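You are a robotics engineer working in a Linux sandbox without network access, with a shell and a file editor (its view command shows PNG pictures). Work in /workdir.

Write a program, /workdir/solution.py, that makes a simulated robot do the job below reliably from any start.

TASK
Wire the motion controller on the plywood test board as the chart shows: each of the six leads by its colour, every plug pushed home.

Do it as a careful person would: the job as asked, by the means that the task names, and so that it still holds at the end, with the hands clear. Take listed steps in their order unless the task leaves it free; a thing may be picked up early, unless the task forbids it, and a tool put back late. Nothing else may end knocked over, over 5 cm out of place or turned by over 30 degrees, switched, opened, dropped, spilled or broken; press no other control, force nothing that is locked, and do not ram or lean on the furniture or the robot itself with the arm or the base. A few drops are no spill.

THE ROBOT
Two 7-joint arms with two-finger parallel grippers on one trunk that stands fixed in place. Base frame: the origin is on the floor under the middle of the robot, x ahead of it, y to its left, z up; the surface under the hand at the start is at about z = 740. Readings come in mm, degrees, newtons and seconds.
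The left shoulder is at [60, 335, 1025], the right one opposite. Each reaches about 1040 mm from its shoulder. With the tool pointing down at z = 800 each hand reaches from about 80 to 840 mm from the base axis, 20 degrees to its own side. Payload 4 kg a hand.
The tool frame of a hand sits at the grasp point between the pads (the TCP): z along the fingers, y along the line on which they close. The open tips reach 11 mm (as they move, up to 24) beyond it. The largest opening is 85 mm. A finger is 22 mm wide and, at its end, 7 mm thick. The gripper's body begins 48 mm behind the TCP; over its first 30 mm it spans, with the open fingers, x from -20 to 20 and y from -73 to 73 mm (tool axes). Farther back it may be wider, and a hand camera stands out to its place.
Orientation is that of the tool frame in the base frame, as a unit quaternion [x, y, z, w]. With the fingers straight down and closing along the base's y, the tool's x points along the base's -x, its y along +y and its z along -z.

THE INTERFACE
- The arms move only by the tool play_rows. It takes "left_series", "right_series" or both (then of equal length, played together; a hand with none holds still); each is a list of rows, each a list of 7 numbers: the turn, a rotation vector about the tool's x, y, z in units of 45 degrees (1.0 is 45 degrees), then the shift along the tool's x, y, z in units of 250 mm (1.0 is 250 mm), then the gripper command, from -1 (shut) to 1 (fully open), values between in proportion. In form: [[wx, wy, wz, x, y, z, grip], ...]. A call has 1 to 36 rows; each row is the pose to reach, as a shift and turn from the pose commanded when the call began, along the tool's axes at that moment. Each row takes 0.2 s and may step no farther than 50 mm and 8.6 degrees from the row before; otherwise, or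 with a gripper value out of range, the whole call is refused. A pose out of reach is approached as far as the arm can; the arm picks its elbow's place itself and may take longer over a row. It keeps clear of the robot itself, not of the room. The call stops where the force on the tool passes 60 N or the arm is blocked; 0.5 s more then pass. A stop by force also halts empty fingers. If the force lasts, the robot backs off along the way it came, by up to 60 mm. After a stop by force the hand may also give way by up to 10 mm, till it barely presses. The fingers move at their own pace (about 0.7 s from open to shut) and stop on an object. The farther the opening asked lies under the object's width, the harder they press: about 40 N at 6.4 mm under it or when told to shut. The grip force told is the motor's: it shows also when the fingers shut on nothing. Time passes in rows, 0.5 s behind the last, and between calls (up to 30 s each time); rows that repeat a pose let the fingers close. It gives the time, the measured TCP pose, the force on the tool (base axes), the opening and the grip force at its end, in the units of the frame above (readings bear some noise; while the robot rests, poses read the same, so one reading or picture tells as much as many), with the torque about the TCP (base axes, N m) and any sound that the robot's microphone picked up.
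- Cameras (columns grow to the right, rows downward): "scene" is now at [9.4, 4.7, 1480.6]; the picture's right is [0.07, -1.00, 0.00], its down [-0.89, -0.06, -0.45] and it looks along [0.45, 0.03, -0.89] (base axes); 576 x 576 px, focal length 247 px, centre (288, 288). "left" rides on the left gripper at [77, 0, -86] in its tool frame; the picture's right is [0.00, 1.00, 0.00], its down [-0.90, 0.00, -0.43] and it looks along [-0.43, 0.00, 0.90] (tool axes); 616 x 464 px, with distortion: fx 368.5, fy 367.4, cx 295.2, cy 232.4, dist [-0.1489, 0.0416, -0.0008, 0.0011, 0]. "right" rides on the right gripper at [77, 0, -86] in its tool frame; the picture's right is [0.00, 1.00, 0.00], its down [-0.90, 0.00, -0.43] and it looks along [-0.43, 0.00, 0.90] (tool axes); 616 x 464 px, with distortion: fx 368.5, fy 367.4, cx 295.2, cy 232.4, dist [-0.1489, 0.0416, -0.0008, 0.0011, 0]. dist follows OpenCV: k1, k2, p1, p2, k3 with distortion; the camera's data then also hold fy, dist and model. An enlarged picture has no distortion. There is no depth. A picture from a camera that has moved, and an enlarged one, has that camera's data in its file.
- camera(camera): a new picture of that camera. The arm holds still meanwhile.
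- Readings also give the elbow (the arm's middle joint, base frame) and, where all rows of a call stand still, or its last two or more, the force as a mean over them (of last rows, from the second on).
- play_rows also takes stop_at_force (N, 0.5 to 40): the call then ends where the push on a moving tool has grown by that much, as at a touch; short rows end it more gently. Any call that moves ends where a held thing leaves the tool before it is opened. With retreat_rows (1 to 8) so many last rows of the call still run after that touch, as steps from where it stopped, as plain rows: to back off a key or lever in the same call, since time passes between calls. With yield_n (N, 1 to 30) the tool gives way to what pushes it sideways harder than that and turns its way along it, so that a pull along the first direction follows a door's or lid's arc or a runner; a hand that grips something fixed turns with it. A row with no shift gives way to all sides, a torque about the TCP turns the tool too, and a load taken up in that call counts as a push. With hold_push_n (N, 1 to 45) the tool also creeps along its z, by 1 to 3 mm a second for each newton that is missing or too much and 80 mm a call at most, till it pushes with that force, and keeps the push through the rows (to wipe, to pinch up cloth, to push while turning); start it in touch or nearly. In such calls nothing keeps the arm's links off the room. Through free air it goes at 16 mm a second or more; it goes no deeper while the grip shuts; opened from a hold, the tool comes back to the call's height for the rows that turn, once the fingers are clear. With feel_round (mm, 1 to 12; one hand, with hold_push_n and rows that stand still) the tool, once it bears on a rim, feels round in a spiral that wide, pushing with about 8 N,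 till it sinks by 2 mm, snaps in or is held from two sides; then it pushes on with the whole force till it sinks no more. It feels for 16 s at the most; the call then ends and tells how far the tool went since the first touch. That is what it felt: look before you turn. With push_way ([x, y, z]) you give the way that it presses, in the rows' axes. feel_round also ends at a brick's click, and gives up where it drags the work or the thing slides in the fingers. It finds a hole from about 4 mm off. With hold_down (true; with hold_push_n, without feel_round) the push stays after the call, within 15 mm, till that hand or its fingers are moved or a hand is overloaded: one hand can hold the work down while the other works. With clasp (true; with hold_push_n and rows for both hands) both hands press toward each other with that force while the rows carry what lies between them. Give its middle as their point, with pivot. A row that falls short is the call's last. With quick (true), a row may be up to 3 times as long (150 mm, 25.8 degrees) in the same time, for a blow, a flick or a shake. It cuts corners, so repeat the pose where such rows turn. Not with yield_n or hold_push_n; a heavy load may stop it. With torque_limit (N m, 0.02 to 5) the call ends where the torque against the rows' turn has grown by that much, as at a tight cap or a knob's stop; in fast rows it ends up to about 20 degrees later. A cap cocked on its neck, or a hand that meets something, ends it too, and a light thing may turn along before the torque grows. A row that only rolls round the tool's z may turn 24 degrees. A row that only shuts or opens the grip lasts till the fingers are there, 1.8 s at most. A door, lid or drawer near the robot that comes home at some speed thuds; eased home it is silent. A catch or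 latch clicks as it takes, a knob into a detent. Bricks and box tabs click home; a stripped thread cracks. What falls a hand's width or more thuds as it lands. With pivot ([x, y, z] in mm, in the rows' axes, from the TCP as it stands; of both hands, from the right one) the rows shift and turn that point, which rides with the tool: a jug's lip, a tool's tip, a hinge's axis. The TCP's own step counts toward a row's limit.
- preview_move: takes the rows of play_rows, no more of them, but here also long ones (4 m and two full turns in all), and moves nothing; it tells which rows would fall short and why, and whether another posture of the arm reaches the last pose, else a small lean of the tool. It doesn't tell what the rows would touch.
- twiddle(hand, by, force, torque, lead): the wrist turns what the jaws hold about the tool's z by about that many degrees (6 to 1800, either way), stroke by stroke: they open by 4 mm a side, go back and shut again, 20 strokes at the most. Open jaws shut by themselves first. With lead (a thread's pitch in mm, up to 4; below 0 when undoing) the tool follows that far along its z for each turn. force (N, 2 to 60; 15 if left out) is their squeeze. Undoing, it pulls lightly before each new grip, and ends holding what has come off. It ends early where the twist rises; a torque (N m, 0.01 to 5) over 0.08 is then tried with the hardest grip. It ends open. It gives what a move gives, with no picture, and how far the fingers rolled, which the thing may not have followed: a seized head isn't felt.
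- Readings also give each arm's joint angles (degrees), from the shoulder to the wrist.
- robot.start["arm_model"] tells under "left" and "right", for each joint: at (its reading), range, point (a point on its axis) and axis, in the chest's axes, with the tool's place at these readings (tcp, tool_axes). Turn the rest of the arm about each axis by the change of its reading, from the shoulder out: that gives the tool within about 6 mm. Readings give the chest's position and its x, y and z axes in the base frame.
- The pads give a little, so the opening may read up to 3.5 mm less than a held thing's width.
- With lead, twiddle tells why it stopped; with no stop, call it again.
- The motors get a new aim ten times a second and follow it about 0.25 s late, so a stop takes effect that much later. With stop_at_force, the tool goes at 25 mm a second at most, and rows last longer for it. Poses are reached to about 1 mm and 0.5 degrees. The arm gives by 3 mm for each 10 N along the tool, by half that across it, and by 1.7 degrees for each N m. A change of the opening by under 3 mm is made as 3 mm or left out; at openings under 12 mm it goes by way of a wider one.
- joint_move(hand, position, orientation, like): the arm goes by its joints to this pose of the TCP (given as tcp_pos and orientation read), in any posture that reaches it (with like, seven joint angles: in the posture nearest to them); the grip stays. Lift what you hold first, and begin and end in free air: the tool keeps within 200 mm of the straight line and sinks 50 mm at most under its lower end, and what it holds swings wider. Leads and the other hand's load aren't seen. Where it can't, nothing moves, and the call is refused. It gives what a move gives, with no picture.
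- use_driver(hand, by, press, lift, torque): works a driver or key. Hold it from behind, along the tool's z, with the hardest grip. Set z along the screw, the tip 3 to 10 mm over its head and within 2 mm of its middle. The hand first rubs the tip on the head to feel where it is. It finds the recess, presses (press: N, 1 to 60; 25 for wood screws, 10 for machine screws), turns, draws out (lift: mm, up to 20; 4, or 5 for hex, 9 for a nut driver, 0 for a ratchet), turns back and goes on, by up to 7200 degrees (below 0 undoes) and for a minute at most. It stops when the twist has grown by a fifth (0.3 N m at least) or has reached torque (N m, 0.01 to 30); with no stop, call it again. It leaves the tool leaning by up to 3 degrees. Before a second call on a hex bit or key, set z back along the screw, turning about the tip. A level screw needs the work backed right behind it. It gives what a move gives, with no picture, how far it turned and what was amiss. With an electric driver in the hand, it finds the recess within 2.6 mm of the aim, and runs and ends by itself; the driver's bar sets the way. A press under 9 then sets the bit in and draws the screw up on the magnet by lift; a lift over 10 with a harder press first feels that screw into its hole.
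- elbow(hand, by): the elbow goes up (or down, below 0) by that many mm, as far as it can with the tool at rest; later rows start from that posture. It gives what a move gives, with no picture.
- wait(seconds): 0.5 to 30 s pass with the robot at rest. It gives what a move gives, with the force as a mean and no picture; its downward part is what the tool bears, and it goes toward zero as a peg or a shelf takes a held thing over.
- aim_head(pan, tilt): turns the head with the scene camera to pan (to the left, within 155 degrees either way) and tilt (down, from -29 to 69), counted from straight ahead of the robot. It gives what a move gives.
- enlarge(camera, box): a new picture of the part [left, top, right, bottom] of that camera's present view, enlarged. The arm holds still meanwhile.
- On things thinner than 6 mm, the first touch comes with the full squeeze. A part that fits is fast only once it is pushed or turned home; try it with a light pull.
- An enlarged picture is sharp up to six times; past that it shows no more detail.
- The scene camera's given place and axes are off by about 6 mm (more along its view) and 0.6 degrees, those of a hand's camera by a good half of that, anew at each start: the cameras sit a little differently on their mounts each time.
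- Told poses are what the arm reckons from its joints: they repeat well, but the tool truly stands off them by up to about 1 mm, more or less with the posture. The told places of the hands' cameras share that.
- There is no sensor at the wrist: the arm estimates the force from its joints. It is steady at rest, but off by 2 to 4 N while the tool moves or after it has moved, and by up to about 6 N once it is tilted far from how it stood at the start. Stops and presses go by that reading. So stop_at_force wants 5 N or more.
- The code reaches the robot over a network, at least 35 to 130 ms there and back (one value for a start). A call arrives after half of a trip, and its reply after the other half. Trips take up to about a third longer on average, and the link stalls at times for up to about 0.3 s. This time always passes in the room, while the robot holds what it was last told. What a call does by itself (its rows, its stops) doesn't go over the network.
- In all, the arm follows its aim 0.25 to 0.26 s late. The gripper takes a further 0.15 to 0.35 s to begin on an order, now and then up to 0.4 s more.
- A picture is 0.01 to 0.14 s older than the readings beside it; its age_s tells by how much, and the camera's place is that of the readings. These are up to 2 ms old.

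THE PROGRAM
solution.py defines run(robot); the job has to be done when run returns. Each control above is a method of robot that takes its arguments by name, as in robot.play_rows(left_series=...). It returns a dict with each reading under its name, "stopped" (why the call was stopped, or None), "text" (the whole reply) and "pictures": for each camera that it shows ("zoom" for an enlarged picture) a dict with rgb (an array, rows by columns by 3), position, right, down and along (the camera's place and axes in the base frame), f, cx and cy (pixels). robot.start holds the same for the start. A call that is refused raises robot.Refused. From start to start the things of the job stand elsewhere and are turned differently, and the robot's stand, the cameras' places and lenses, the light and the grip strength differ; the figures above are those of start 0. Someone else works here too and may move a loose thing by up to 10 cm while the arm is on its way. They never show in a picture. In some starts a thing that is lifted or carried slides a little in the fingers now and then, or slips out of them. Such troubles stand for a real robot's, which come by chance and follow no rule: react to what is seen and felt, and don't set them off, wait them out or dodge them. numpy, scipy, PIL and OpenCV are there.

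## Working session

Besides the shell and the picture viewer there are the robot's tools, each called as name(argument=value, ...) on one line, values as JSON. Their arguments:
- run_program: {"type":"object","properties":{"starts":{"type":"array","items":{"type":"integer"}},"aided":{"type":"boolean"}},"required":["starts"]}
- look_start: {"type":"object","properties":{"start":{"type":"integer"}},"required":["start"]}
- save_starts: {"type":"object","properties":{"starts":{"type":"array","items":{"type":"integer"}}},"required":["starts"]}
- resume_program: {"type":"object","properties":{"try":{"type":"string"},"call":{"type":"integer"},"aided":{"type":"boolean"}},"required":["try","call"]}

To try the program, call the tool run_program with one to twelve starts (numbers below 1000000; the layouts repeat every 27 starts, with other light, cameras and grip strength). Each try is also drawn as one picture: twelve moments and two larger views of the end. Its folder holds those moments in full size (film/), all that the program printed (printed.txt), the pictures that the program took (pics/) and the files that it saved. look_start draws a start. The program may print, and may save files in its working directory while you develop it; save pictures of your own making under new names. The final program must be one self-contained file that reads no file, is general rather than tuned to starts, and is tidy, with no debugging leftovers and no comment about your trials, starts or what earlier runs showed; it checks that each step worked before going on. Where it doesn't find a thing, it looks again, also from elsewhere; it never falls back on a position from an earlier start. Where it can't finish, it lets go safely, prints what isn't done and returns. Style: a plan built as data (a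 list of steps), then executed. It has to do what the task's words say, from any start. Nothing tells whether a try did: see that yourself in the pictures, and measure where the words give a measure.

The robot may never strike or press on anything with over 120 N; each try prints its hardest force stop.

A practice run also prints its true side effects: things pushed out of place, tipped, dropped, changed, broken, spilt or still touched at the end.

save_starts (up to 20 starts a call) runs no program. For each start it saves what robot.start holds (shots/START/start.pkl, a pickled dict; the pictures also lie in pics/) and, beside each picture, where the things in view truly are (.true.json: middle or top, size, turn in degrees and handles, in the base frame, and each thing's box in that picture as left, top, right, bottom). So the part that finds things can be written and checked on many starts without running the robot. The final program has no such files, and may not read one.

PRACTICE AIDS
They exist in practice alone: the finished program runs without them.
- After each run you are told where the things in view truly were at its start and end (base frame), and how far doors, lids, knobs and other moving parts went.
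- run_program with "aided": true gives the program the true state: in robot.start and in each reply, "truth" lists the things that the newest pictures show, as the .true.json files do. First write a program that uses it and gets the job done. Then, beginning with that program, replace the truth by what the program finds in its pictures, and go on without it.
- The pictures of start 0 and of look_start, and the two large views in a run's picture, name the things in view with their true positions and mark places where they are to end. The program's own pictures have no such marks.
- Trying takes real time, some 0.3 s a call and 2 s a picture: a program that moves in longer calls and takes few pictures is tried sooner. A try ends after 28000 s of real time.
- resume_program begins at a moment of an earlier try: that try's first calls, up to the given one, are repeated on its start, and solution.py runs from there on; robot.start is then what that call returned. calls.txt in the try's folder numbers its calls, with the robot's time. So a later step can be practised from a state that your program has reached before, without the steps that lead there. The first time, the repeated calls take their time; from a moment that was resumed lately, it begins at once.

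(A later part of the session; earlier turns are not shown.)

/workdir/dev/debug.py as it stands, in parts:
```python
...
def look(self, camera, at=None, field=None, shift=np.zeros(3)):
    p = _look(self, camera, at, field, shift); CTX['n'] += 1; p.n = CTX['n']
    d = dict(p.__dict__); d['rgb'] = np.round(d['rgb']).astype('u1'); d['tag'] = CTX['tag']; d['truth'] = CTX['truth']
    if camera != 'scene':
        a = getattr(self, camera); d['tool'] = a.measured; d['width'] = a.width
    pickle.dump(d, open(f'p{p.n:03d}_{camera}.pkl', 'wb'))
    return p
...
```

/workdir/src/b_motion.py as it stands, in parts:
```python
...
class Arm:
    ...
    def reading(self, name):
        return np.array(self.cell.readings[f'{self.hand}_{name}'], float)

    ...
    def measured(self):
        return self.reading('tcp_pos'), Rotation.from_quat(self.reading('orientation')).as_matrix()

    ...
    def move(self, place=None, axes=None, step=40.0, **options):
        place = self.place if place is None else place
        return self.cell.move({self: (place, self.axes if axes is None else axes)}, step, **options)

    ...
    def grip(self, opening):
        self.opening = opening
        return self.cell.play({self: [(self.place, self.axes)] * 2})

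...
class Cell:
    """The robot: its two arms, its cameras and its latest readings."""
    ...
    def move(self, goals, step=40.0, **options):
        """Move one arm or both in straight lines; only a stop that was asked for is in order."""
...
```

```bash
cd /workdir && cat src/c_picture.py src/d_things.py
```

```text
# ---------------------------------------------------------------- pictures

# Tints are log(R/G) and log(B/G) less those of the table, which cancels shadows and colour casts.
TINTS = {'table': (0.0, 0.0), 'neutral': (0.21, -0.21), 'plywood': (0.33, -0.5), 'teal': (-0.18, -0.24),
         'red': (1.3, -0.35), 'green': (-0.42, -0.66), 'blue': (-0.28, 0.4), 'yellow': (0.41, -1.2)}


class Picture:
    """A camera's picture together with the camera's place."""

    def __init__(self, data, shift=np.zeros(3), table_colour=None):
        self.rgb = cv2.GaussianBlur(np.asarray(data['rgb'], np.float32), (0, 0), 0.8)
        self.size = self.rgb.shape[1::-1]
        self.place = np.array(data['position'], float) + shift
        self.axes = np.column_stack([data['right'], data['down'], data['along']]).astype(float)
        self.focal = np.array([data['f'], data.get('fy', data['f'])], float)
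        self.centre = np.array([data['cx'], data['cy']], float)
        self.lens = np.array(data.get('dist', np.zeros(5)), float)
        self.table_colour = table_colour

    def scale(self, points):
        """Pixels per mm at the depth of the points."""
        return self.focal[0] / np.maximum((points - self.place) @ self.axes[:, 2], 1.0)

    def project(self, points):
        seen = (points - self.place) @ self.axes
        flat = seen[..., :2] / np.maximum(seen[..., 2:], 1.0)
        r2 = np.minimum((flat ** 2).sum(-1, keepdims=True), 2.0)
        return flat * (1 + self.lens[0] * r2 + self.lens[1] * r2 ** 2) * self.focal + self.centre

    def shows(self, points, margin=3):
        pixels = self.project(points)
        return np.all((pixels > margin) & (pixels < np.array(self.size) - 1 - margin), axis=-1)

    def sample(self, image, points):
        """The values that an image of this view has at a two-dimensional array of points."""
        pixels = self.project(points).astype(np.float32)
        return cv2.remap(image, pixels, None, cv2.INTER_LINEAR, borderMode=cv2.BORDER_REPLICATE)

    def colour_at(self, points):
        """The typical log colour at the points, taken from the bluer half of them."""
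        colours = np.log(self.sample(self.rgb, points)[self.shows(points)] + 3)
        blueness = colours[:, 2] - colours[:, 0]
        return np.median(colours[blueness >= np.percentile(blueness, 30)], axis=0)

    def differs_from(self, other):
        """Whether something has moved between two pictures of the same view."""
        change = cv2.GaussianBlur(self.rgb - other.rgb * (self.rgb.mean() / other.rgb.mean()), (0, 0), 1.5)
        return np.count_nonzero(np.abs(change).max(2) > 12) > 150

    def darkness(self):
        return -np.log(self.rgb.mean(2) + 5) / 0.6

    def likeness(self, colour):
        """For each pixel, from 0 to 1, how surely it has the named colour."""
        logs = np.log(cv2.GaussianBlur(self.rgb, (0, 0), 0.8) + 3) - self.table_colour
        tint = logs[..., [0, 2]] - logs[..., [1]]
        own = np.array(TINTS.get(colour, TINTS['neutral']))
        rather = {name: ((tint - other) @ (own - other) / np.sum((own - other) ** 2) - 0.3) / 0.4
                  for name, other in TINTS.items() if np.any(other != own)}
        if colour in ('white', 'black'):
            table = self.likeness('table') + 1e-4
            bright = logs.mean(2) - cv2.blur(logs.mean(2) * table, (61, 61)) / cv2.blur(table, (61, 61))
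            rather['opposite'] = 1 + (bright if colour == 'white' else -bright) / 0.3
            rather['table'] = (rather['table'] + 0.2 if colour == 'white'        # its flanks mirror the table
                               else np.maximum(rather['table'], (-bright - 0.25) / 0.25))
        return np.clip(np.min(list(rather.values()), axis=0), 0, 1).astype(np.float32)


# A shape is known by its outline in a view: points on it, their outward directions and their tangents.
Outline = namedtuple('Outline', 'points outward along')
Pose = namedtuple('Pose', 'place axes')


def joined(outlines):
    return Outline(*map(np.vstack, zip(*outlines)))


def rigid(own):
    """The outline, for any view and pose, of a shape whose edges are fixed in it."""
    return lambda picture, pose: Outline(pose.place + own.points @ pose.axes.T, own.outward @ pose.axes.T,
                                         own.along @ pose.axes.T)


def straight_edge(start, end, outward, spacing=1.5):
    count = max(1, round(np.linalg.norm(end - start) / spacing))
    points = start + (end - start) * ((np.arange(count) + 0.5) / count)[:, None]
    return Outline(points, np.tile(unit(outward), (count, 1)), np.tile(unit(end - start), (count, 1)))


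def grid(*spans):
    """All combinations of offsets, each given as (reach, step)."""
    steps = [np.arange(-round(reach / step), round(reach / step) + 1) * step for reach, step in spans]
    return np.stack(np.meshgrid(*steps, indexing='ij'), -1).reshape(-1, len(spans))


def contrast(picture, like, outline, shifts, inside=1.5, outside=1.5):
    """For each shift of an outline, how much more `like` there is just inside it than just outside."""
    scores = []
    for some in np.array_split(shifts, 1 + len(shifts) // 4000):
        points = outline.points + some[:, None]
        step = (picture.sample(like, points - inside * outline.outward)
                - picture.sample(like, points + outside * outline.outward))
        scores.append(np.clip(step, -1, 1).mean(1))
    return np.concatenate(scores)


def find_edges(picture, like, outline, reach):
    """Where the picture's edge lies outward of each outline point, and how clear that edge is."""
    pixel = 1 / np.median(picture.scale(outline.points))
    step = pixel / 2
    gate = round(max(0.3, 1.5 * pixel) / step)
    offsets = np.arange(-round(reach / step) - gate - 2, round(reach / step) + gate + 3) * step
    points = outline.points[:, None] + offsets[:, None] * outline.outward[:, None]
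    colours, likes = picture.sample(picture.rgb, points), picture.sample(like, points)
    slope = np.linalg.norm(np.gradient(colours, axis=1), axis=2)[:, gate:-gate]
    clear = np.clip(likes[:, :-2 * gate] - likes[:, 2 * gate:], 0, 1)
    rows, best = np.arange(len(slope)), 1 + (np.sqrt(slope) * clear)[:, 1:-1].argmax(1)
    for _ in range(2):
        best = np.clip(best - 1 + np.argmax([slope[rows, best + k] for k in (-1, 0, 1)], axis=0), 1, slope.shape[1] - 2)
    before, top, after = (slope[rows, best + k] for k in (-1, 0, 1))
    between = np.clip((after - before) / np.maximum(2 * (2 * top - before - after), 1e-6), -0.5, 0.5)
    return offsets[gate + best] + between * step, clear[rows, best] * picture.shows(outline.points), pixel


def fit_outline(views, outline_of, pose, leeway, reaches=(2.5, 1.5, 0.8, 0.5)):
    """Move a pose till the shape's outline lies on the edges of the views.

    `leeway` is how far the pose may be off along and about its own axes.
    Returns the pose and the share of the outline that has found an edge.
    """
    first, stiffness = pose, np.diag(1 / np.r_[leeway[:3], np.radians(leeway[3:])] ** 2)
    for reach in reaches:
        rows, gaps, clear, noise = [], [], [], []
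        for picture, like in views:
            outline = outline_of(picture, pose)
            offset, clarity, pixel = find_edges(picture, like, outline, reach)
            normal = np.cross(outline.points - picture.place, outline.along)
            normal /= np.linalg.norm(normal, axis=1, keepdims=True)
            rows.append(np.hstack([normal @ first.axes, np.cross(outline.points - pose.place, normal) @ first.axes]))
            gaps.append(offset * (normal * outline.outward).sum(1))
            clear.append(np.clip((clarity - 0.15) / 0.35, 0, 1))
            noise.append(np.full(len(offset), max(0.1, 0.7 * pixel)))
        rows, gaps, clear, noise = np.vstack(rows), *map(np.concatenate, (gaps, clear, noise))
        moved = np.r_[(pose.place - first.place) @ first.axes, np.radians(turn_vector(first.axes.T @ pose.axes))]
        change = np.zeros(6)
        for tolerance in (reach, reach / 2, reach / 4, reach / 6, reach / 8):
            weight = clear / (1 + ((gaps - rows @ change) / np.maximum(noise, tolerance)) ** 2) ** 2 / (2 * noise) ** 2
            change = np.linalg.solve((rows.T * weight) @ rows + stiffness, (rows.T * weight) @ gaps - stiffness @ moved)
        pose = Pose(pose.place + first.axes @ change[:3], turn(first.axes @ np.degrees(change[3:])) @ pose.axes)
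    return pose, float(np.mean((clear > 0.3) & (np.abs(gaps - rows @ change) < 2.5 * noise)))


# ---------------------------------------------------------------- the things and how they are found

# A plug's pose lies in the front face of its body: x across its width, y across its height, z along its nose.
# Its body is a box with rounded bevels: on the long edges, and how far in and how far back at the ends.
PlugKind = namedtuple('PlugKind', 'width height length bevels rounding nose hole')
BLOCK = PlugKind(width=14.0, height=15.0, length=26.5, bevels=(0.75, 1.7, 0.8), rounding=0.6, nose=13.0, hole=(9.1, 13.1))
JACK = PlugKind(width=12.0, height=13.0, length=25.3, bevels=(2.0, 1.0, 2.15), rounding=1.3, nose=14.0, hole=(4.5,))
BARREL = JACK._replace(nose=10.0, hole=(6.6,))
BODY_LENGTH, SLEEVE_LENGTH = 26.0, 9.0

# The board's pose lies in the middle of the controller's row of sockets.
SOCKETS = {'X': (0, 105, 0), 'Y': (0, 63, 0), 'Z': (0, 21, 0),
           'LIMIT': (0, -21, 0), 'PROBE': (0, -63, 0), 'POWER': (0, -105, 0),
           'Z MOTOR': (110, 146, 30), 'X MOTOR': (110, 88, 30), 'Y MOTOR': (110, 30, 30),
           'SUPPLY': (104, -32, 6), 'SENSOR': (108, -92, -2), 'PLATE': (104, -148, -8)}
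BOARD_HEIGHT = 42.0         # of the controller's top over the table
BOARD_MIDDLE, BOARD_HALF_SIZE = np.array([60, 0]), np.array([105, 178])

# The chart, in the order in which the left hand always leans over sockets that are still empty.
Lead = namedtuple('Lead', 'colour kind controller device')
CHART = [Lead('white', JACK, 'PROBE', 'PLATE'),
         Lead('yellow', JACK, 'LIMIT', 'SENSOR'),
         Lead('black', BARREL, 'POWER', 'SUPPLY'),
         Lead('green', BLOCK, 'Y', 'Y MOTOR'),
         Lead('red', BLOCK, 'X', 'X MOTOR'),
         Lead('blue', BLOCK, 'Z', 'Z MOTOR')]

FINGER_TIP, FINGER_HALF_WIDTH = 23.6, 11.0


def plug_outline(kind):
    """The outline of a plug's body and of the sleeve behind it."""
    (edge, inset, back), signs = kind.bevels, grid(*[(1, 1)] * 3)
    signs, half = signs[np.all(signs != 0, axis=1)], np.array([kind.width, kind.height, kind.length]) / 2 - kind.rounding
    cuts = [edge, 0, back], [0, edge, back], [edge + 0.6 * inset, inset, 0], [inset, edge + 0.6 * inset, 0]
    core = np.vstack([signs * (half - cut) for cut in cuts]) - [0, 0, BODY_LENGTH / 2]

    def outline(picture, pose):
        corners = pose.place + core @ pose.axes.T
        middle, nose = corners.mean(0), pose.axes[:, 2]
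        ring = cv2.convexHull(picture.project(corners).astype(np.float32), returnPoints=False)[:, 0]
        edges = []
        for start, end in zip(corners[ring], corners[np.roll(ring, -1)]):
            outward = unit(np.cross(start - picture.place, end - start))
            outward *= np.sign(outward @ (start - middle))
            edges.append(straight_edge(start + kind.rounding * outward, end + kind.rounding * outward, outward))
        body = joined(edges)
        side = unit(np.cross(middle - picture.place, nose))
        backward = np.cross(unit(middle - picture.place), side)
        bare = (np.abs((body.points - middle) @ side) > 4.8) | (body.outward @ backward < 0.3)
        end = pose.place - nose * (BODY_LENGTH + SLEEVE_LENGTH)
        sleeve = [straight_edge(end + s * 2.75, end + s * 3.3 + nose * 4.5, s) for s in (side, -side)]
        return joined([Outline(*(part[bare] for part in body)), *sleeve])
    return outline


def socket_outline(sockets):
    """The outline of the holes of sockets, each given as its place in the pose's axes and its size."""
    parts = []
    for place, hole in sockets:
        if len(hole) == 2:
            for out, along in ((AHEAD, LEFT), (-AHEAD, LEFT), (LEFT, AHEAD), (-LEFT, AHEAD)):
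                middle, half = place + out * np.r_[hole, 0] / 2, along * (np.r_[hole, 0] / 2 - 0.6)
                parts.append(straight_edge(middle - half, middle + half, out))
        else:
            out = turn(np.arange(0, 360, 15)[:, None] * UP) @ AHEAD
            parts.append(Outline(place + out * hole[0] / 2, out, np.cross(UP, out)))
    return rigid(joined(parts))


def finger_outline(opening):
    """The outline of the fingertips as their own hand's camera sees them."""
    x, tip, parts = FINGER_HALF_WIDTH, FINGER_TIP, []
    for s in (-1, 1):
        inner = s * opening / 2
        for start, end, out in (((x - 0.6, inner + s, tip - 2.2), (x - 0.6, inner + 7 * s, tip - 2.2), (0.87, 0, 0.5)),
                                ((x - 5, inner, tip), (5 - x, inner, tip), (0, -s, 0)),
                                ((-x, inner, tip - 5), (-x, inner, tip - 25), (0, -s, 0))):
            parts.append(straight_edge(np.array(start), np.array(end), out, 0.5 if out[0] else 1.0))
    return rigid(joined(parts))


def fit_fingers(picture, tool, opening):
    """The pose at which a hand's camera sees its own fingertips, and how well they fit."""
    like, outline = picture.darkness() + 0.8 * picture.likeness('neutral'), finger_outline(opening)
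    shifts = grid((10, 1), (9, 0.75), (16, 1.5)) @ tool.axes.T
    best = shifts[contrast(picture, like, outline(picture, tool), shifts, 0.8, 0.8).argmax()]
    return fit_outline([(picture, like)], outline, Pose(tool.place + best, tool.axes), [20] * 3 + [0.01] * 3,
                       (1.2, 1.0, 0.8, 0.5))


def spot_board(picture, table_z):
    """The board's rough pose from the teal controller with plywood around it, and how sure that is."""
    x, y = np.meshgrid(np.arange(300, 900, 2.0), np.arange(-400, 500, 2.0), indexing='ij')
    points = np.dstack([x, y, np.full_like(x, table_z + BOARD_HEIGHT)])
    teal, wood = np.zeros((2, 81, 181), np.float32)
    teal[25:56, 30:151] = 1
    wood[57:66, 15:166] = wood[20:56, 12:26] = wood[20:56, 155:169] = 1
    score = sum(cv2.filter2D(picture.sample(picture.likeness(colour), points), -1, mask / mask.sum())
                for colour, mask in (('teal', teal), ('plywood', wood))) / 2
    return Pose(points.reshape(-1, 3)[score.argmax()], np.eye(3)), float(score.max())


def fit_board(pictures, board):
    """The board's pose from the holes of all its sockets, and how well they fit."""
    outline = socket_outline([(np.array(SOCKETS[name], float), lead.kind.hole)
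                              for lead in CHART for name in (lead.controller, lead.device)])
    views = [(picture, picture.darkness()) for picture in pictures]
    for span, yaws in (((30, 2.0), (0,)), ((4, 1.0), np.arange(-3, 3.1, 0.75))):
        shifts, trials = grid(span, span, (6, 3)), []
        for yaw in yaws:
            axes = turn(UP * yaw) @ board.axes
            few = Outline(*(part[::3] for part in outline(None, Pose(board.place, axes))))
            score = sum(contrast(picture, like, few, shifts, 2.0, span[1]) for picture, like in views)
            trials.append((score.max(), Pose(board.place + shifts[score.argmax()], axes)))
        board = max(trials, key=lambda trial: trial[0])[1]
    return fit_outline(views, outline, board, [10, 10, 10, 0.01, 0.01, 3], (2.0, 1.5, 1.0, 1.0))


def fit_socket(pictures, socket, hole):
    """A socket's pose from close pictures, near where it is expected, and how well it fits."""
    outline, trials = socket_outline([(np.zeros(3), hole)]), []
    shifts = grid((9, 0.4), (9, 0.4), (4 * (len(pictures) > 1), 1))
    for sign in (1, -1):                      # a hole is dark unless it mirrors a lamp
        views = [(picture, sign * picture.darkness()) for picture in pictures]
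        score = sum(contrast(picture, cv2.GaussianBlur(like, (0, 0), 0.2 * picture.scale(socket.place)),
                             outline(picture, socket), shifts, 0.8, 0.35) for picture, like in views)
        trials.append((score.max() * (1 if sign > 0 else 0.6), views, shifts[score.argmax()]))
    _, views, shift = max(trials, key=lambda trial: trial[0])
    leeway = [5, 5, 3 if len(pictures) > 1 else 0.01, 0.01, 0.01, 0.5]
    return fit_outline(views, outline, Pose(socket.place + shift, socket.axes), leeway, (0.8, 0.5, 0.4))


def lying(centre, yaw):
    """The pose of a plug that lies with its body's centre at a place."""
    nose = turn(UP * yaw) @ AHEAD
    return Pose(centre + nose * BODY_LENGTH / 2, np.column_stack([np.cross(UP, nose), UP, nose]))


def upright(front, side):
    """The pose of a plug with its nose down and its x toward a side."""
    return Pose(front, leaning(side))


def hang_of(plug, square):
    """A hanging plug's tilt, and its roll (within 45 degrees) against one that hangs square."""
    tilt, yaw = tilt_and_yaw(plug.axes)
    return tilt, (yaw - tilt_and_yaw(square.axes)[1] + 45) % 90 - 45


def squared(plug, square):
    """A hanging plug's pose with no more roll than a hand can follow."""
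    tilt, roll = hang_of(plug, square)
    return Pose(plug.place, turn(tilt) @ turn(UP * np.clip(roll, -25, 25)) @ square.axes)


def centre_of(plug):
    return plug.place - plug.axes[:, 2] * BODY_LENGTH / 2


def spot_plugs(picture, lead, table_z, allowed):
    """The plugs of a lead that lie on the table where `allowed` holds, with their scores, best first."""
    like, table = picture.likeness(lead.colour), picture.likeness('table')
    x, y = np.meshgrid(np.arange(150, 1100, 1.5), np.arange(-750, 850, 1.5), indexing='ij')
    points = np.dstack([x, y, np.full_like(x, table_z + lead.kind.height / 2)])
    flat = picture.sample(like, points) * picture.shows(points) * allowed(points)
    near = cv2.dilate(flat, np.ones((7, 7)))
    blob = cv2.GaussianBlur(flat, (0, 0), 3) - cv2.blur(flat, (31, 31))
    blob *= cv2.blur(picture.sample(table, points), (31, 31)) > 0.3
    outline, shifts, found = plug_outline(lead.kind), grid((7.5, 1.5), (7.5, 1.5), (0, 1)), []
    for _ in range(8):
        row, column = np.unravel_index(blob.argmax(), blob.shape)
        if blob[row, column] < 0.25:
            break
        cv2.circle(blob, (int(column), int(row)), 8, 0, -1)
        trials = []
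        for yaw in range(0, 360, 12):
            pose = lying(points[row, column], yaw)
            score = contrast(picture, like, outline(picture, pose), shifts, 2.0, 2.0)
            place = pose.place + shifts[score.argmax()]
            probes = (place + np.outer([-42, -48, -54, 22, 28, 34], pose.axes[:, 2]) - points[0, 0])[:, :2] / 1.5
            cord = near[tuple(np.clip(np.round(probes), 0, np.array(near.shape) - 1).astype(int).T)]
            trials.append((score.max() + 0.15 * (cord[:3].mean() - cord[3:].mean() - 1), Pose(place, pose.axes)))
        score, pose = max(trials, key=lambda trial: trial[0])
        inside = centre_of(pose) + grid((3, 1.5), (0, 1), (9, 1.5)) @ pose.axes.T
        found.append((score * min(1.0, picture.sample(like, inside[None]).mean() / 0.8), pose))
    kept = []
    for score, pose in sorted(found, key=lambda trial: -trial[0]):
        if score > 0.6 and all(np.linalg.norm(centre_of(pose) - centre_of(other)) > 11 for _, other in kept):
            kept.append((score, pose))
    return kept[:2]


def turned(plug, vector):
    """A plug's pose turned about its body's centre."""
    axes = turn(vector) @ plug.axes
    return Pose(centre_of(plug) + axes[:, 2] * BODY_LENGTH / 2, axes)


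def search_plug(views, outline, plug, turns, shifts, gap):
    """Of all the turns and shifts of a plug, the one that the views bear out best."""
    trials = [turned(plug, vector) for vector in turns]
    scores = np.array([sum(contrast(picture, like, outline(picture, trial), shifts, gap, gap) for picture, like in views)
                       for trial in trials])
    trial, shift = np.unravel_index(scores.argmax(), scores.shape)
    return Pose(trials[trial].place + shifts[shift], trials[trial].axes)


def spot_hanging(views, kind, expected, reach):
    """The pose of a plug that hangs within reach of an expected one, from two views, and how well it fits."""
    outline, fits = plug_outline(kind), []
    for first in views:
        along = unit(centre_of(expected) - first[0].place)
        across = unit(np.cross(along, UP))
        shifts = grid((reach, 2), (reach, 2), (0, 1)) @ [across, np.cross(along, across), along]
        plug = search_plug([first], outline, expected, grid((36, 12)) * along, shifts, 2.0)
        along = unit(centre_of(plug) - first[0].place)
        shifts = grid((3, 1.5), (3, 1.5), (reach + 20, 2)) @ [across, np.cross(along, across), along]
        plug = search_plug(views, outline, plug, grid((45, 15)) * across, shifts, 1.5)
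        fits.append(fit_plug(views, kind, plug, range(-45, 45, 15)))
    return max(fits, key=lambda fit: fit[1])


def fit_plug(views, kind, plug, rolls=(0,)):
    """A plug's pose near an expected one, and how well it fits."""
    outline, fits = plug_outline(kind), []
    for roll in rolls:
        trial = search_plug(views, outline, plug, [plug.axes[:, 2] * roll], grid(*[(4, 1)] * 3), 1.0)
        fits.append(fit_outline(views, outline, trial, [9, 9, 9, 15, 15, 15], (3, 3, 2, 1.2, 0.8, 0.5)))
    return max(fits, key=lambda fit: fit[1])


def nose_is_broad(picture, plug):
    """Whether a block plug's nose shows its broad side (12 mm) along the plug's y, and not its narrow one (8 mm)."""
    across = np.arange(-8, 8.01, 0.25)
    points = (plug.place + across[:, None] * plug.axes[:, 1] + np.arange(3, 7.1, 0.5)[:, None, None] * plug.axes[:, 2]
              + 4 * plug.axes[:, 0])
    slope = np.linalg.norm(np.gradient(np.log(picture.sample(picture.rgb, points) + 5).mean(0), axis=0), axis=1)
    broad, narrow = (sum(slope[np.abs(across - s * half) < 0.8].max() for s in (-1, 1)) for half in (6, 4))
    return broad > narrow
```

```bash
cd /workdir && cat dev/debug.py dev/exp1.py dev/build.sh dev/lg.sh dev/pk.py dev/common.py dev/v1.py; ls runs | tail -30; ls dev
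```

```text
# ======== development wrapper
import pickle, time, traceback, functools
DEBUG_PICTURES = True
MAX_SETBACKS = 3
np.set_printoptions(precision=1, suppress=True, linewidth=220)
LOG = open('log.txt', 'w'); CTX = {'n': 0, 'job': None, 'tag': '', 'truth': []}
def log(*a):
    j = CTX['job']; print('%6.1f' % (j.cell.readings['time_s'] if j else 0), *a, file=LOG); LOG.flush()
def short(v):
    if isinstance(v, Arm): return v.hand
    if isinstance(v, Lead): return v.colour
    if isinstance(v, Pose): return f'<{v.place} z{np.round(v.axes[:,2]*57.3,0)} x{np.round(v.axes[:,0]*57.3,0)}>'
    if isinstance(v, Picture): return f'pic{getattr(v,"n","")}'
    if isinstance(v, Grasp): return f'Grasp({v.merit:.2f} {v.place} {v.opening} {v.behind})'
    if isinstance(v, PlugKind): return f'K{v.width}'
    if isinstance(v, (list, tuple)): return '[' + ' '.join(short(x) for x in v[:4]) + ']'
    if isinstance(v, float): return '%.2f' % v
    if callable(v): return ''
    return str(v).replace('\n', '')
_look = Cell.look
def look(self, camera, at=None, field=None, shift=np.zeros(3)):
    p = _look(self, camera, at, field, shift); CTX['n'] += 1; p.n = CTX['n']
    d = dict(p.__dict__); d['rgb'] = np.round(d['rgb']).astype('u1'); d['tag'] = CTX['tag']; d['truth'] = CTX['truth']
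    if camera != 'scene':
        a = getattr(self, camera); d['tool'] = a.measured; d['width'] = a.width
    pickle.dump(d, open(f'p{p.n:03d}_{camera}.pkl', 'wb'))
    return p
Cell.look = look
_call = Cell.call
def call(self, tool, **k):
    r = _call(self, tool, **k)
    t = r.get('truth')
    if t: CTX['truth'] = t['things'] if isinstance(t, dict) else t
    extra = [l[:150] for l in r['text'].split('\n') if l and not l.startswith(('left', 'right', 'chest', 'head', 'time', 'stops so far'))]
    if tool == 'joint_move' and 'find_lead' not in CTX['tag'] and 'find_board' not in CTX['tag']: log('      ! joint_move', k['hand'], np.array(k['position']))
    if extra or 'hold_push_n' in k: log('      !', tool, {a: b for a, b in k.items() if 'series' not in a and a != 'push_way'}, extra)
    return r
Cell.call = call
def truth_of(colour):
    return [(np.array(t['centre']), t.get('yaw'), t.get('tilt')) for t in CTX['truth'] if t['name'] == colour + ' plug']
def traced(f, show_args=True):
    @functools.wraps(f)
    def g(*a, **k):
        r = f(*a, **k)
        if f.__name__ in ('fit_plug', 'spot_hanging'):
            if f.__name__ == 'fit_plug' and len(a) > 3: return r
            ns = [v[0].n for v in a[0]]; tilt, yaw = tilt_and_yaw(r[0].axes)
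            log('   ', f.__name__, ns, 'q %.2f' % r[1], 'd', r[0].place - a[2].place, 'tilt', tilt[:2], '%.0f' % np.linalg.norm(tilt), 'yaw %.0f' % yaw,
                *[f'ERR {r[0].place - 10.7 * r[0].axes[:, 2] - c} yaw {y} tilt {t}' for c, y, t in truth_of(CTX['colour']) if c[2] < 900])
            pickle.dump(dict(pics=ns, colour=CTX['colour'], kind=tuple(a[1]), expected=tuple(a[2]), args=a[3:], result=tuple(r[0]), q=r[1]), open(f'f{ns[-1]:03d}_plug.pkl', 'wb'))
        elif f.__name__ == 'fit_socket':
            log('    fit_socket', short(a[0]), r[0].place, 'd', r[0].place - a[1].place, 'q %.2f' % r[1])
            pickle.dump(dict(pics=[p.n for p in a[0]], expected=tuple(a[1]), hole=a[2], result=tuple(r[0]), q=r[1]), open(f'f{a[0][-1].n:03d}_socket.pkl', 'wb'))
        else: log('   ', f.__name__, short(a[0]), '->', short(r))
        return r
    return g
for _n in ('fit_plug', 'spot_hanging', 'fit_socket', 'spot_plugs', 'fit_board', 'spot_board', 'nose_is_broad'):
    if _n in globals(): globals()[_n] = traced(globals()[_n])
def state(job):
    return ' '.join(f'| {x.hand[0]} {np.round(x.measured[0]).astype(int)} w{x.width} F{np.round(x.reading("ft_force")).astype(int)} q{np.round(x.reading("joint angles")).astype(int)}'.replace('  ', ' ').replace('  ', ' ').replace('[ ', '[') for x in job.arms)
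def step_traced(name):
    f = getattr(Job, name)
    def g(self, *a, **k):
        CTX['job'] = self; CTX['tag'] = name + ' ' + ' '.join(short(x) for x in a if isinstance(x, (Arm, Lead, str)))
        CTX['colour'] = ([x.colour for x in a if isinstance(x, Lead)] or [CTX.get('colour')])[0]
        log('>', CTX['tag'])
        try: r = f(self, *a, **k)
        except Setback as e:
            if not hasattr(e, 'told'): e.told = 1; log('  SETBACK in', name, e, state(self))
            raise
        if name in DETAIL:
            log('  <', name, short(r), state(self))
        return r
    setattr(Job, name, g)
DETAIL = ('pick_up', 'take_for_pushing', 'hand_over', 'plug_in')
def in_hand(job, arm, colour, why):
    p = arm.look(arm.plug.place - 6 * arm.plug.axes[:, 2], 60)
    place, axes = arm.measured
    for c, yaw, tilt in truth_of(colour):
        if np.linalg.norm(c - place) < 60:
            log('    INHAND', why, arm.hand, colour, f'pic{p.n}', 'w', arm.width, 'true centre off (plug axes)', (c - (arm.plug.place - 10.7 * arm.plug.axes[:, 2])) @ arm.plug.axes, 'yaw', yaw, 'tilt', tilt)
def snapshot(job, why, field=620):
    CTX['tag'] = why
    p = job.cell.look('scene', job.board.place + [-20, 0, 60], field); log('    SNAP', why, f'pic{p.n}')
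def after(name, hook):
    f = getattr(Job, name)
    @functools.wraps(f)
    def g(self, *a, **k):
        r = f(self, *a, **k); hook(self, *a); return r
    setattr(Job, name, g)
if DEBUG_PICTURES:
    after('take_for_pushing', lambda j, arm, lead: in_hand(j, arm, lead.colour, 'taken'))
    after('aim', lambda j, arm, lead: in_hand(j, arm, lead.colour, 'aimed'))
    after('hand_over', lambda j, *a: snapshot(j, 'handed'))
    after('park', lambda j: j.board and j.wired and snapshot(j, 'parked', 400))
for _n in [n for n in vars(Job) if callable(vars(Job)[n]) and n in DETAIL + ('find_board', 'calibrate', 'survey', 'find_lead', 'best_grasp', 'carry', 'plug_in', 'let_go', 'unplug', 'recover', 'inspect', 'give_up', 'reach_for_hanging', 'aim', 'put_down', 'withdraw')]:
    step_traced(_n)
_differs = Picture.differs_from
def differs(self, other):
    change = cv2.GaussianBlur(self.rgb - other.rgb * (self.rgb.mean() / other.rgb.mean()), (0, 0), 1.5)
    log('    moved px', np.count_nonzero(np.abs(change).max(2) > 12), f'pic{self.n}'); return _differs(self, other)
Picture.differs_from = differs
class Abort(Exception): pass
_recover = Job.recover
def recover(self, lead):
    CTX['setbacks'] = CTX.get('setbacks', 0) + 1
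    if DEBUG_PICTURES: snapshot(self, 'setback', 800)
    if CTX['setbacks'] > MAX_SETBACKS: raise Abort()
    return _recover(self, lead)
Job.recover = recover
_run = run
def run(robot):
    if 'experiment' in globals(): experiment(robot)
    try: _run(robot)
    except Abort: print('ABORTED'); log('ABORTED')
    except Exception: log(traceback.format_exc()); print('CRASH', traceback.format_exc()[-300:])
    log('END')
def experiment(robot):
    global PLAN, RELEASE_LEAN
    h = int(abs(robot.start['left_tcp_pos'][0] * 10 + robot.start['right_tcp_pos'][1] * 70))
    keep = [('white', 'black', 'red'), ('yellow', 'green', 'blue')][h % 2]
    RELEASE_LEAN = (35, 48, 62)[h // 2 % 3]
    PLAN = [s for s in PLAN if s.lead is None or s.lead.colour in keep]
    log('EXPERIMENT', keep, RELEASE_LEAN)
#!/bin/bash
cd /workdir; cat src/[a-f]_*.py "$@" > solution.py; python3 -c "import ast;ast.parse(open('solution.py').read())" && wc -l solution.py
#!/bin/bash
# usage: lg.sh run_dir [width]
grep -v "^  File\|^    [a-z~]\|^  *[~^]" $1/log.txt | grep -v "^ *[0-9.]* > \(withdraw\|calibrate\|find_\|best_\|aim\|survey\|take_for\|plug_in\|let_go\|carry\)\|spot_plugs\|fit_socket\|spot_board\|fit_board\|SNAP\|< pick_up\|< hand_over\|< plug_in\|< take_for\|moved px [0-9][0-9]\? " | sed "s/true centre off (plug axes)//; s/'stopped in row 3.*//; s/! play_rows {'hold_push_n': /push /; s/tool went since the first touch//" | cut -c1-${2:-200}
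import sys,cv2,numpy as np,pickle
out,n,sc=sys.argv[1],int(sys.argv[2]),float(sys.argv[3])
ims=[]
for f in sys.argv[4:]:
    im=np.ascontiguousarray(pickle.load(open(f,'rb'))['rgb'][...,::-1])
    im=cv2.resize(im,None,fx=sc,fy=sc,interpolation=cv2.INTER_AREA if sc<1 else cv2.INTER_CUBIC)
    cv2.putText(im,f.split('/')[-1][:-4],(4,16),0,0.55,(0,255,255),2)
    ims.append(im)
H=max(i.shape[0] for i in ims);W=max(i.shape[1] for i in ims)
ims=[cv2.copyMakeBorder(i,0,H-i.shape[0],0,W-i.shape[1],0) for i in ims]
while len(ims)%n: ims.append(np.zeros_like(ims[0]))
cv2.imwrite(out,np.vstack([np.hstack(ims[i:i+n]) for i in range(0,len(ims),n)]))
import pickle,glob,json,sys,time,os
for f in sorted(glob.glob('/workdir/src/[a-f]_*.py')): exec(compile(open(f).read(),f,'exec'))
np.set_printoptions(precision=2, suppress=True, linewidth=200)
def load(f):
    d=pickle.load(open(f,'rb')); p=Picture.__new__(Picture); p.__dict__.update(d); p.rgb=p.rgb.astype('f4'); return p
def truths(s): return json.load(open(f'/workdir/shots/{s%27}/pics/000_scene.true.json'))['things']
def sheet(ims,n,out,sc=1):
    ims=[cv2.resize(np.clip(i,0,255).astype('u1'),None,fx=sc,fy=sc,interpolation=cv2.INTER_AREA) for i in ims]
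    ims=[i if i.ndim==3 else np.dstack([i]*3) for i in ims]
    H=max(i.shape[0] for i in ims);W=max(i.shape[1] for i in ims)
    ims=[cv2.copyMakeBorder(i,0,H-i.shape[0],0,W-i.shape[1],0) for i in ims]
    while len(ims)%n: ims.append(np.zeros_like(ims[0]))
    cv2.imwrite(out,np.vstack([np.hstack(ims[i:i+n]) for i in range(0,len(ims),n)])[...,::-1])
exec(open('/workdir/dev/common.py').read())
def draw(pic,outline,im=None,col=(255,0,255)):
    im=np.ascontiguousarray(np.clip(pic.rgb*1.4,0,255)) if im is None else im
    for u,v in pic.project(outline.points): cv2.circle(im,(int(round(u*16)),int(round(v*16))),16,col,-1,shift=4)
    return im
def ld(f):
    p=load(f); p.rgb=cv2.GaussianBlur(p.rgb,(0,0),0.8); return p
if False:
  ims=[]
  for s in (3,12,19,22):
    for h in ('right','left'):
        for w in (30,50):
            p=ld(f'runs/011_start{s}/{h}_f{w}.pkl'); tool=Pose(*p.tool)
            p.table_colour=p.colour_at((tool.place+tool.axes[:,2]*20+grid((12,2),(6,2),(0,1))@tool.axes.T)[None])
            t=time.time(); pose,q=fit_fingers(p,tool,p.width)
            print(s,h,w,p.width,np.exp(p.table_colour),(tool.place-pose.place)@tool.axes,round(q,2),round(time.time()-t,2))
            if s in (3,22): ims.append(draw(p,finger_outline(p.width)(p,pose)))
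  sheet(ims,4,'out/a.png',0.75)
006_start0
007_start0
008_start0
008_start27
009_start0
009_start27
010_start0
010_start27
011_start12
011_start19
011_start22
011_start3
012_start12
012_start3
013_start12
013_start3
014_start12
014_start19
014_start22
014_start3
014_start5
014_start9
015_start1
015_start12
015_start19
015_start2
015_start22
015_start3
015_start5
015_start9
ba.py
build.sh
common.py
debug.py
e1.py
e2.py
e3.py
e4.py
e5.py
e6.py
e7.py
e8.py
e9.py
exp1.py
fake.py
kin.py
lg.sh
lib0.py
mont.py
pk.py
sheet.py
sim1.py
sim2.py
t1.py
t2.py
t3.py
t4.py
t5.py
util.py
v1.py
v2.py
v3.py
v4.py
v5.py
v6.py
v7.py
v8.py
w1.py
x1.py
x2.py
x3.py
x4.py
x5.py
x6.py
```

```bash
cd /workdir && dev/lg.sh runs/015_start5 220 | head -60; grep -n "pop" runs/015_start*/log.txt; ls runs/015_start5 | head -80
```

```text
   0.0 EXPERIMENT ('yellow', 'green', 'blue') 48
  47.2 > pick_up yellow
  69.7 > reach_for_hanging left right yellow
  88.1     moved px 14976 pic8
  96.3     spot_hanging [10, 11] q 0.90 d [-4.3 -9.4 -8.3] tilt [2.7 0.4] 3 yaw 176 ERR [ 1.3 -1.1 -1.7] yaw -100.0 tilt 3
 100.3     fit_plug [10, 11, 12, 13] q 0.92 d [-1.1  0.3  0.6] tilt [2.8 1.2] 3 yaw 176 ERR [ 0.3 -0.8 -1.1] yaw -100.0 tilt 3
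 104.5     INHAND taken right yellow pic15 w 13.3  [ 0.9 -0.4 -0.9] yaw -95.0 tilt 3
 104.5 > hand_over left right
 120.6 > reach_for_hanging right left yellow
 133.8     spot_hanging [18, 19] q 0.97 d [  0.3  26.4 -17.5] tilt [ 9.5 -4.1] 10 yaw 73 ERR [-1.  -0.5 -0. ] yaw -18.0 tilt 10
 141.0     fit_plug [18, 19, 20, 21] q 0.75 d [ 0.6  1.2 -0.1] tilt [11.1 -4.8] 12 yaw 63 ERR [-0.6  0.4 -0.1] yaw -18.0 tilt 10
 144.6     INHAND taken left yellow pic23 w 13.3  [-0.9  0.2  0.2] yaw -25.0 tilt 9
 160.8     INHAND aimed left yellow pic26 w 13.3  [-1.3 -0.1  0.7] yaw 30.0 tilt 4
 171.0       push 20.0, 'feel_round': 5} ['the left : [-2.7, 7.6, -6.3]', 
 178.6       push 20.0, 'pivot': [6.45, 0.0, 32.0]} ['heard: snap']
 180.9       push 2} []
 187.1     INHAND aimed right yellow pic29 w 13.3  [ 1.5  0.  -0.3] yaw -90.0 tilt 1
 190.8       push 20.0, 'feel_round': 5} ['the right : [-0.5, 0.3, -9.8]', 'heard: snap', 
 195.8       ! play_rows {} ['heard: pop']
 195.8 > pick_up green
 200.0       ! joint_move {'hand': 'left', 'position': [480.0, 340.0, 1060.0], 'orientation': [0.7071067811865475, 0.7071067811865475, 0.0, 0.0], 'like': [-7.008592650543842, 15.662405895135084, -7.3157182284019076, 85.6
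 228.3 > reach_for_hanging left right green
 246.5     moved px 6794 pic34
 253.6     moved px 11396 pic36
 260.7     moved px 17365 pic38
 267.7     moved px 585 pic40
 274.7     moved px 733 pic42
 282.9     spot_hanging [44, 45] q 0.96 d [-2.9 -8.5  0.1] tilt [2.4 2. ] 3 yaw 174 ERR [ 1.  -1.1 -2.2] yaw -97.0 tilt 3
 287.4     fit_plug [44, 45, 46, 47] q 0.94 d [-0.7  0.1  0.5] tilt [2.6 2.5] 4 yaw 173 ERR [ 0.4 -1.  -1.8] yaw -97.0 tilt 3
 287.4     nose_is_broad pic47 -> True
 291.3     INHAND taken right green pic49 w 15.1  [ 0.  -0.1 -2.9] yaw -98.0 tilt 3
 291.3 > hand_over left right
 307.4 > reach_for_hanging right left green
 320.9     spot_hanging [52, 53] q 0.97 d [ -0.3  27.3 -11.9] tilt [ 9.3 -4.7] 10 yaw 165 ERR [-0.7 -0.5 -1.4] yaw -14.0 tilt 11
 328.2     fit_plug [52, 53, 54, 55] q 0.90 d [-0.   1.5  0.8] tilt [12.  -4.4] 13 yaw 70 ERR [-0.7  0.5 -0.7] yaw -14.0 tilt 11
 328.2     nose_is_broad pic55 -> True
 337.8   SETBACK in reach_for_hanging the left hand fell short of [410. 149. 909.] | l [424 148 911] w84.7 F[0 0 -1] q[-22 38 -63 105 28 56 -120] | r [369 121 1112] w14.8 F[0 0 1] q[41 39 -39 46 24 102 37]
 337.8 > recover green
 340.8   SETBACK in withdraw the left hand fell short of [424. 148. 999.] | l [424 148 911] w84.7 F[0 0 -1] q[-22 38 -63 105 28 56 -120] | r [369 121 1112] w14.8 F[0 0 0] q[41 39 -39 46 24 102 37]
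 340.8 > recover green
 343.6   SETBACK in withdraw the left hand fell short of [424. 148. 999.] | l [424 148 911] w84.7 F[0 0 -1] q[-22 38 -63 105 28 56 -120] | r [369 121 1112] w14.8 F[0 0 1] q[41 39 -39 46 24 102 37]
 343.6 > recover green
 346.4   SETBACK in withdraw the left hand fell short of [424. 148. 999.] | l [424 148 911] w84.7 F[0 0 -1] q[-22 38 -63 105 28 56 -120] | r [369 121 1112] w14.8 F[0 0 1] q[41 39 -39 46 24 102 37]
 346.4 ABORTED
 346.4 END
runs/015_start1/log.txt:47: 170.9       ! play_rows {} ['heard: pop']
runs/015_start5/log.txt:50: 195.8       ! play_rows {} ['heard: pop']
calls.txt
f011_plug.pkl
f013_plug.pkl
f019_plug.pkl
f021_plug.pkl
f024_socket.pkl
f025_socket.pkl
f027_socket.pkl
f028_socket.pkl
f045_plug.pkl
f047_plug.pkl
f053_plug.pkl
f055_plug.pkl
film
film.png
log.txt
p001_scene.pkl
p002_left.pkl
p003_right.pkl
p004_right.pkl
p005_scene.pkl
p006_left.pkl
p007_right.pkl
p008_right.pkl
p009_right.pkl
p010_right.pkl
p011_right.pkl
p012_right.pkl
p013_right.pkl
p014_right.pkl
p015_right.pkl
p016_scene.pkl
p017_left.pkl
p018_left.pkl
p019_left.pkl
p020_left.pkl
p021_left.pkl
p022_left.pkl
p023_left.pkl
p024_left.pkl
p025_left.pkl
p026_left.pkl
p027_right.pkl
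p028_right.pkl
p029_right.pkl
p030_scene.pkl
p031_scene.pkl
p032_left.pkl
p033_right.pkl
p034_right.pkl
p035_right.pkl
p036_right.pkl
p037_right.pkl
p038_right.pkl
p039_right.pkl
p040_right.pkl
p041_right.pkl
p042_right.pkl
p043_right.pkl
p044_right.pkl
p045_right.pkl
p046_right.pkl
p047_right.pkl
p048_right.pkl
p049_right.pkl
p050_scene.pkl
p051_left.pkl
p052_left.pkl
p053_left.pkl
p054_left.pkl
p055_left.pkl
p056_scene.pkl
p057_scene.pkl
p058_scene.pkl
p059_scene.pkl
pics
printed.txt
solution.py
```

```bash
cd /workdir && python3 dev/pk.py out/a.png 3 0.8 runs/015_start5/p0{23,26,29,27,30}_*.pkl runs/015_start1/p030_scene.pkl; ls runs/015_start5/film runs/015_start5/pics | head -40; grep -n "" runs/015_start5/calls.txt | sed -n 95,125p | cut -c1-200
```

```text
runs/015_start5/film:
00_0s.png
01_24s.png
02_49s.png
03_70s.png
04_87s.png
05_105s.png
06_137s.png
07_171s.png
08_201s.png
09_238s.png
10_296s.png
11_347s.png

runs/015_start5/pics:
000_left.json
000_left.png
000_right.json
000_right.png
000_scene.json
000_scene.png
005_scene.json
005_scene.png
010_zoom.json
010_zoom.png
017_zoom.json
017_zoom.png
025_right.json
025_right.png
030_zoom.json
030_zoom.png
036_left.json
036_left.png
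049_zoom.json
049_zoom.png
051_zoom.json
051_zoom.png
054_zoom.json
054_zoom.png
056_zoom.json
95:95 185.0 s enlarge
96:96 187.1 s play_rows
97:97 187.2 s enlarge
98:98 190.8 s play_rows
99:99 192.2 s play_rows
100:100 193.6 s play_rows
101:101 195.8 s play_rows
102:102 197.0 s play_rows
103:103 200.0 s joint_move
104:104 201.3 s play_rows
105:105 205.4 s joint_move
106:106 205.5 s enlarge
107:107 205.7 s enlarge
108:108 207.3 s play_rows
109:109 212.2 s play_rows
110:110 213.0 s play_rows
111:111 214.4 s play_rows
112:112 214.6 s camera
113:113 216.6 s play_rows
114:114 218.2 s play_rows
115:115 220.0 s play_rows
116:116 223.6 s play_rows
117:117 228.3 s play_rows
118:118 234.1 s play_rows
119:119 237.5 s play_rows
120:120 239.6 s play_rows
121:121 245.2 s wait
122:122 245.4 s enlarge
123:123 246.5 s wait
124:124 246.8 s enlarge
125:125 252.4 s waitTraceback (most recent call last):
  File "/workdir/dev/pk.py", line 5, in <module>
    im=np.ascontiguousarray(pickle.load(open(f,'rb'))['rgb'][...,::-1])
                                        ~~~~^^^^^^^^
FileNotFoundError: [Errno 2] No such file or directory: 'runs/015_start1/p030_scene.pkl'
```

View /workdir/out/a.png

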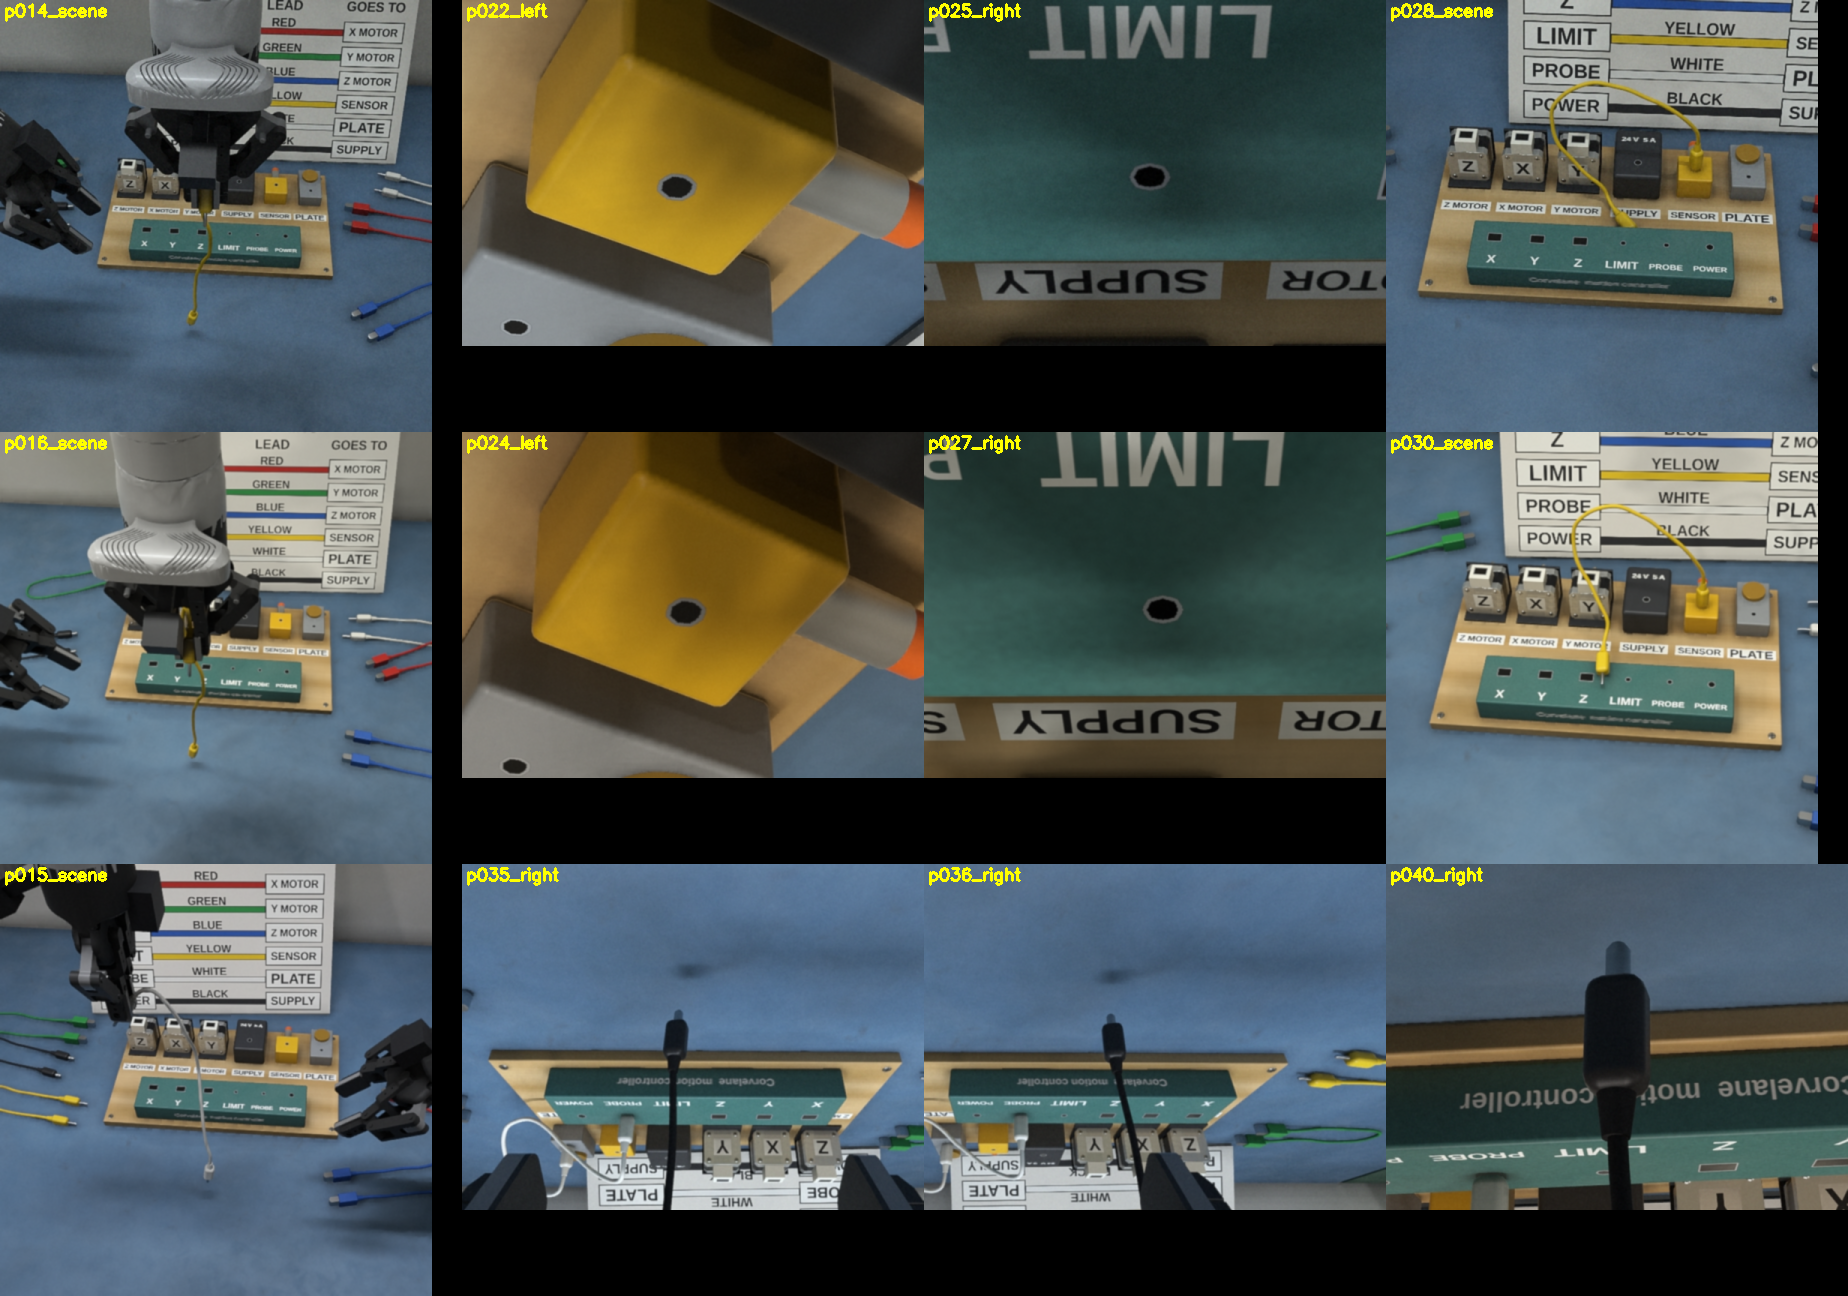

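```bash
cd /workdir && cat > dev/r1.py <<'EOF'
from PIL import Image
def run(robot):
    cell = Cell(robot)
    n = [0]
    def shots(tag):
        p = cell.right.measured[0]
        for cam in ('left', 'right'):
            Image.fromarray(np.asarray(robot.camera(camera=cam)['pictures'][cam]['rgb'], 'u1')).save(f'x_{tag}_{cam}.png')
        cell.overview = cell.look('scene')
        Image.fromarray(np.clip(cell.look('scene', p + [30, 0, 60], 400).rgb, 0, 255).astype('u1')).save(f'x_{tag}_scene.png')
        print(tag, [(a.hand, a.measured[0], a.width, a.reading('ft_force')) for a in cell.arms])
    for a in cell.arms: a.opening = 0
    shots('0')
    cell.left.grip(30)
    cell.left.move(cell.left.place - 120 * cell.left.axes[:, 2], step=20)
    shots('1')
    cell.right.grip(30)
    shots('2')
    for k in range(4):
        r = cell.right.move(cell.right.place - 30 * cell.right.axes[:, 2], step=20)
        print([l for l in r['text'].split('\n') if 'heard' in l])
        shots(str(3 + k))
EOF
dev/build.sh dev/r1.py; grep -n "" runs/015_start1/calls.txt | sed -n 80,92p
```

```text
1261 solution.py
80:80 146.5 s enlarge
81:81 148.6 s play_rows
82:82 148.6 s enlarge
83:83 150.7 s play_rows
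84:84 150.7 s enlarge
85:85 156.2 s play_rows
86:86 157.9 s play_rows
87:87 158.0 s enlarge
88:88 160.0 s play_rows
89:89 160.1 s enlarge
90:90 162.1 s play_rows
91:91 162.2 s enlarge
92:92 165.8 s play_rows
```

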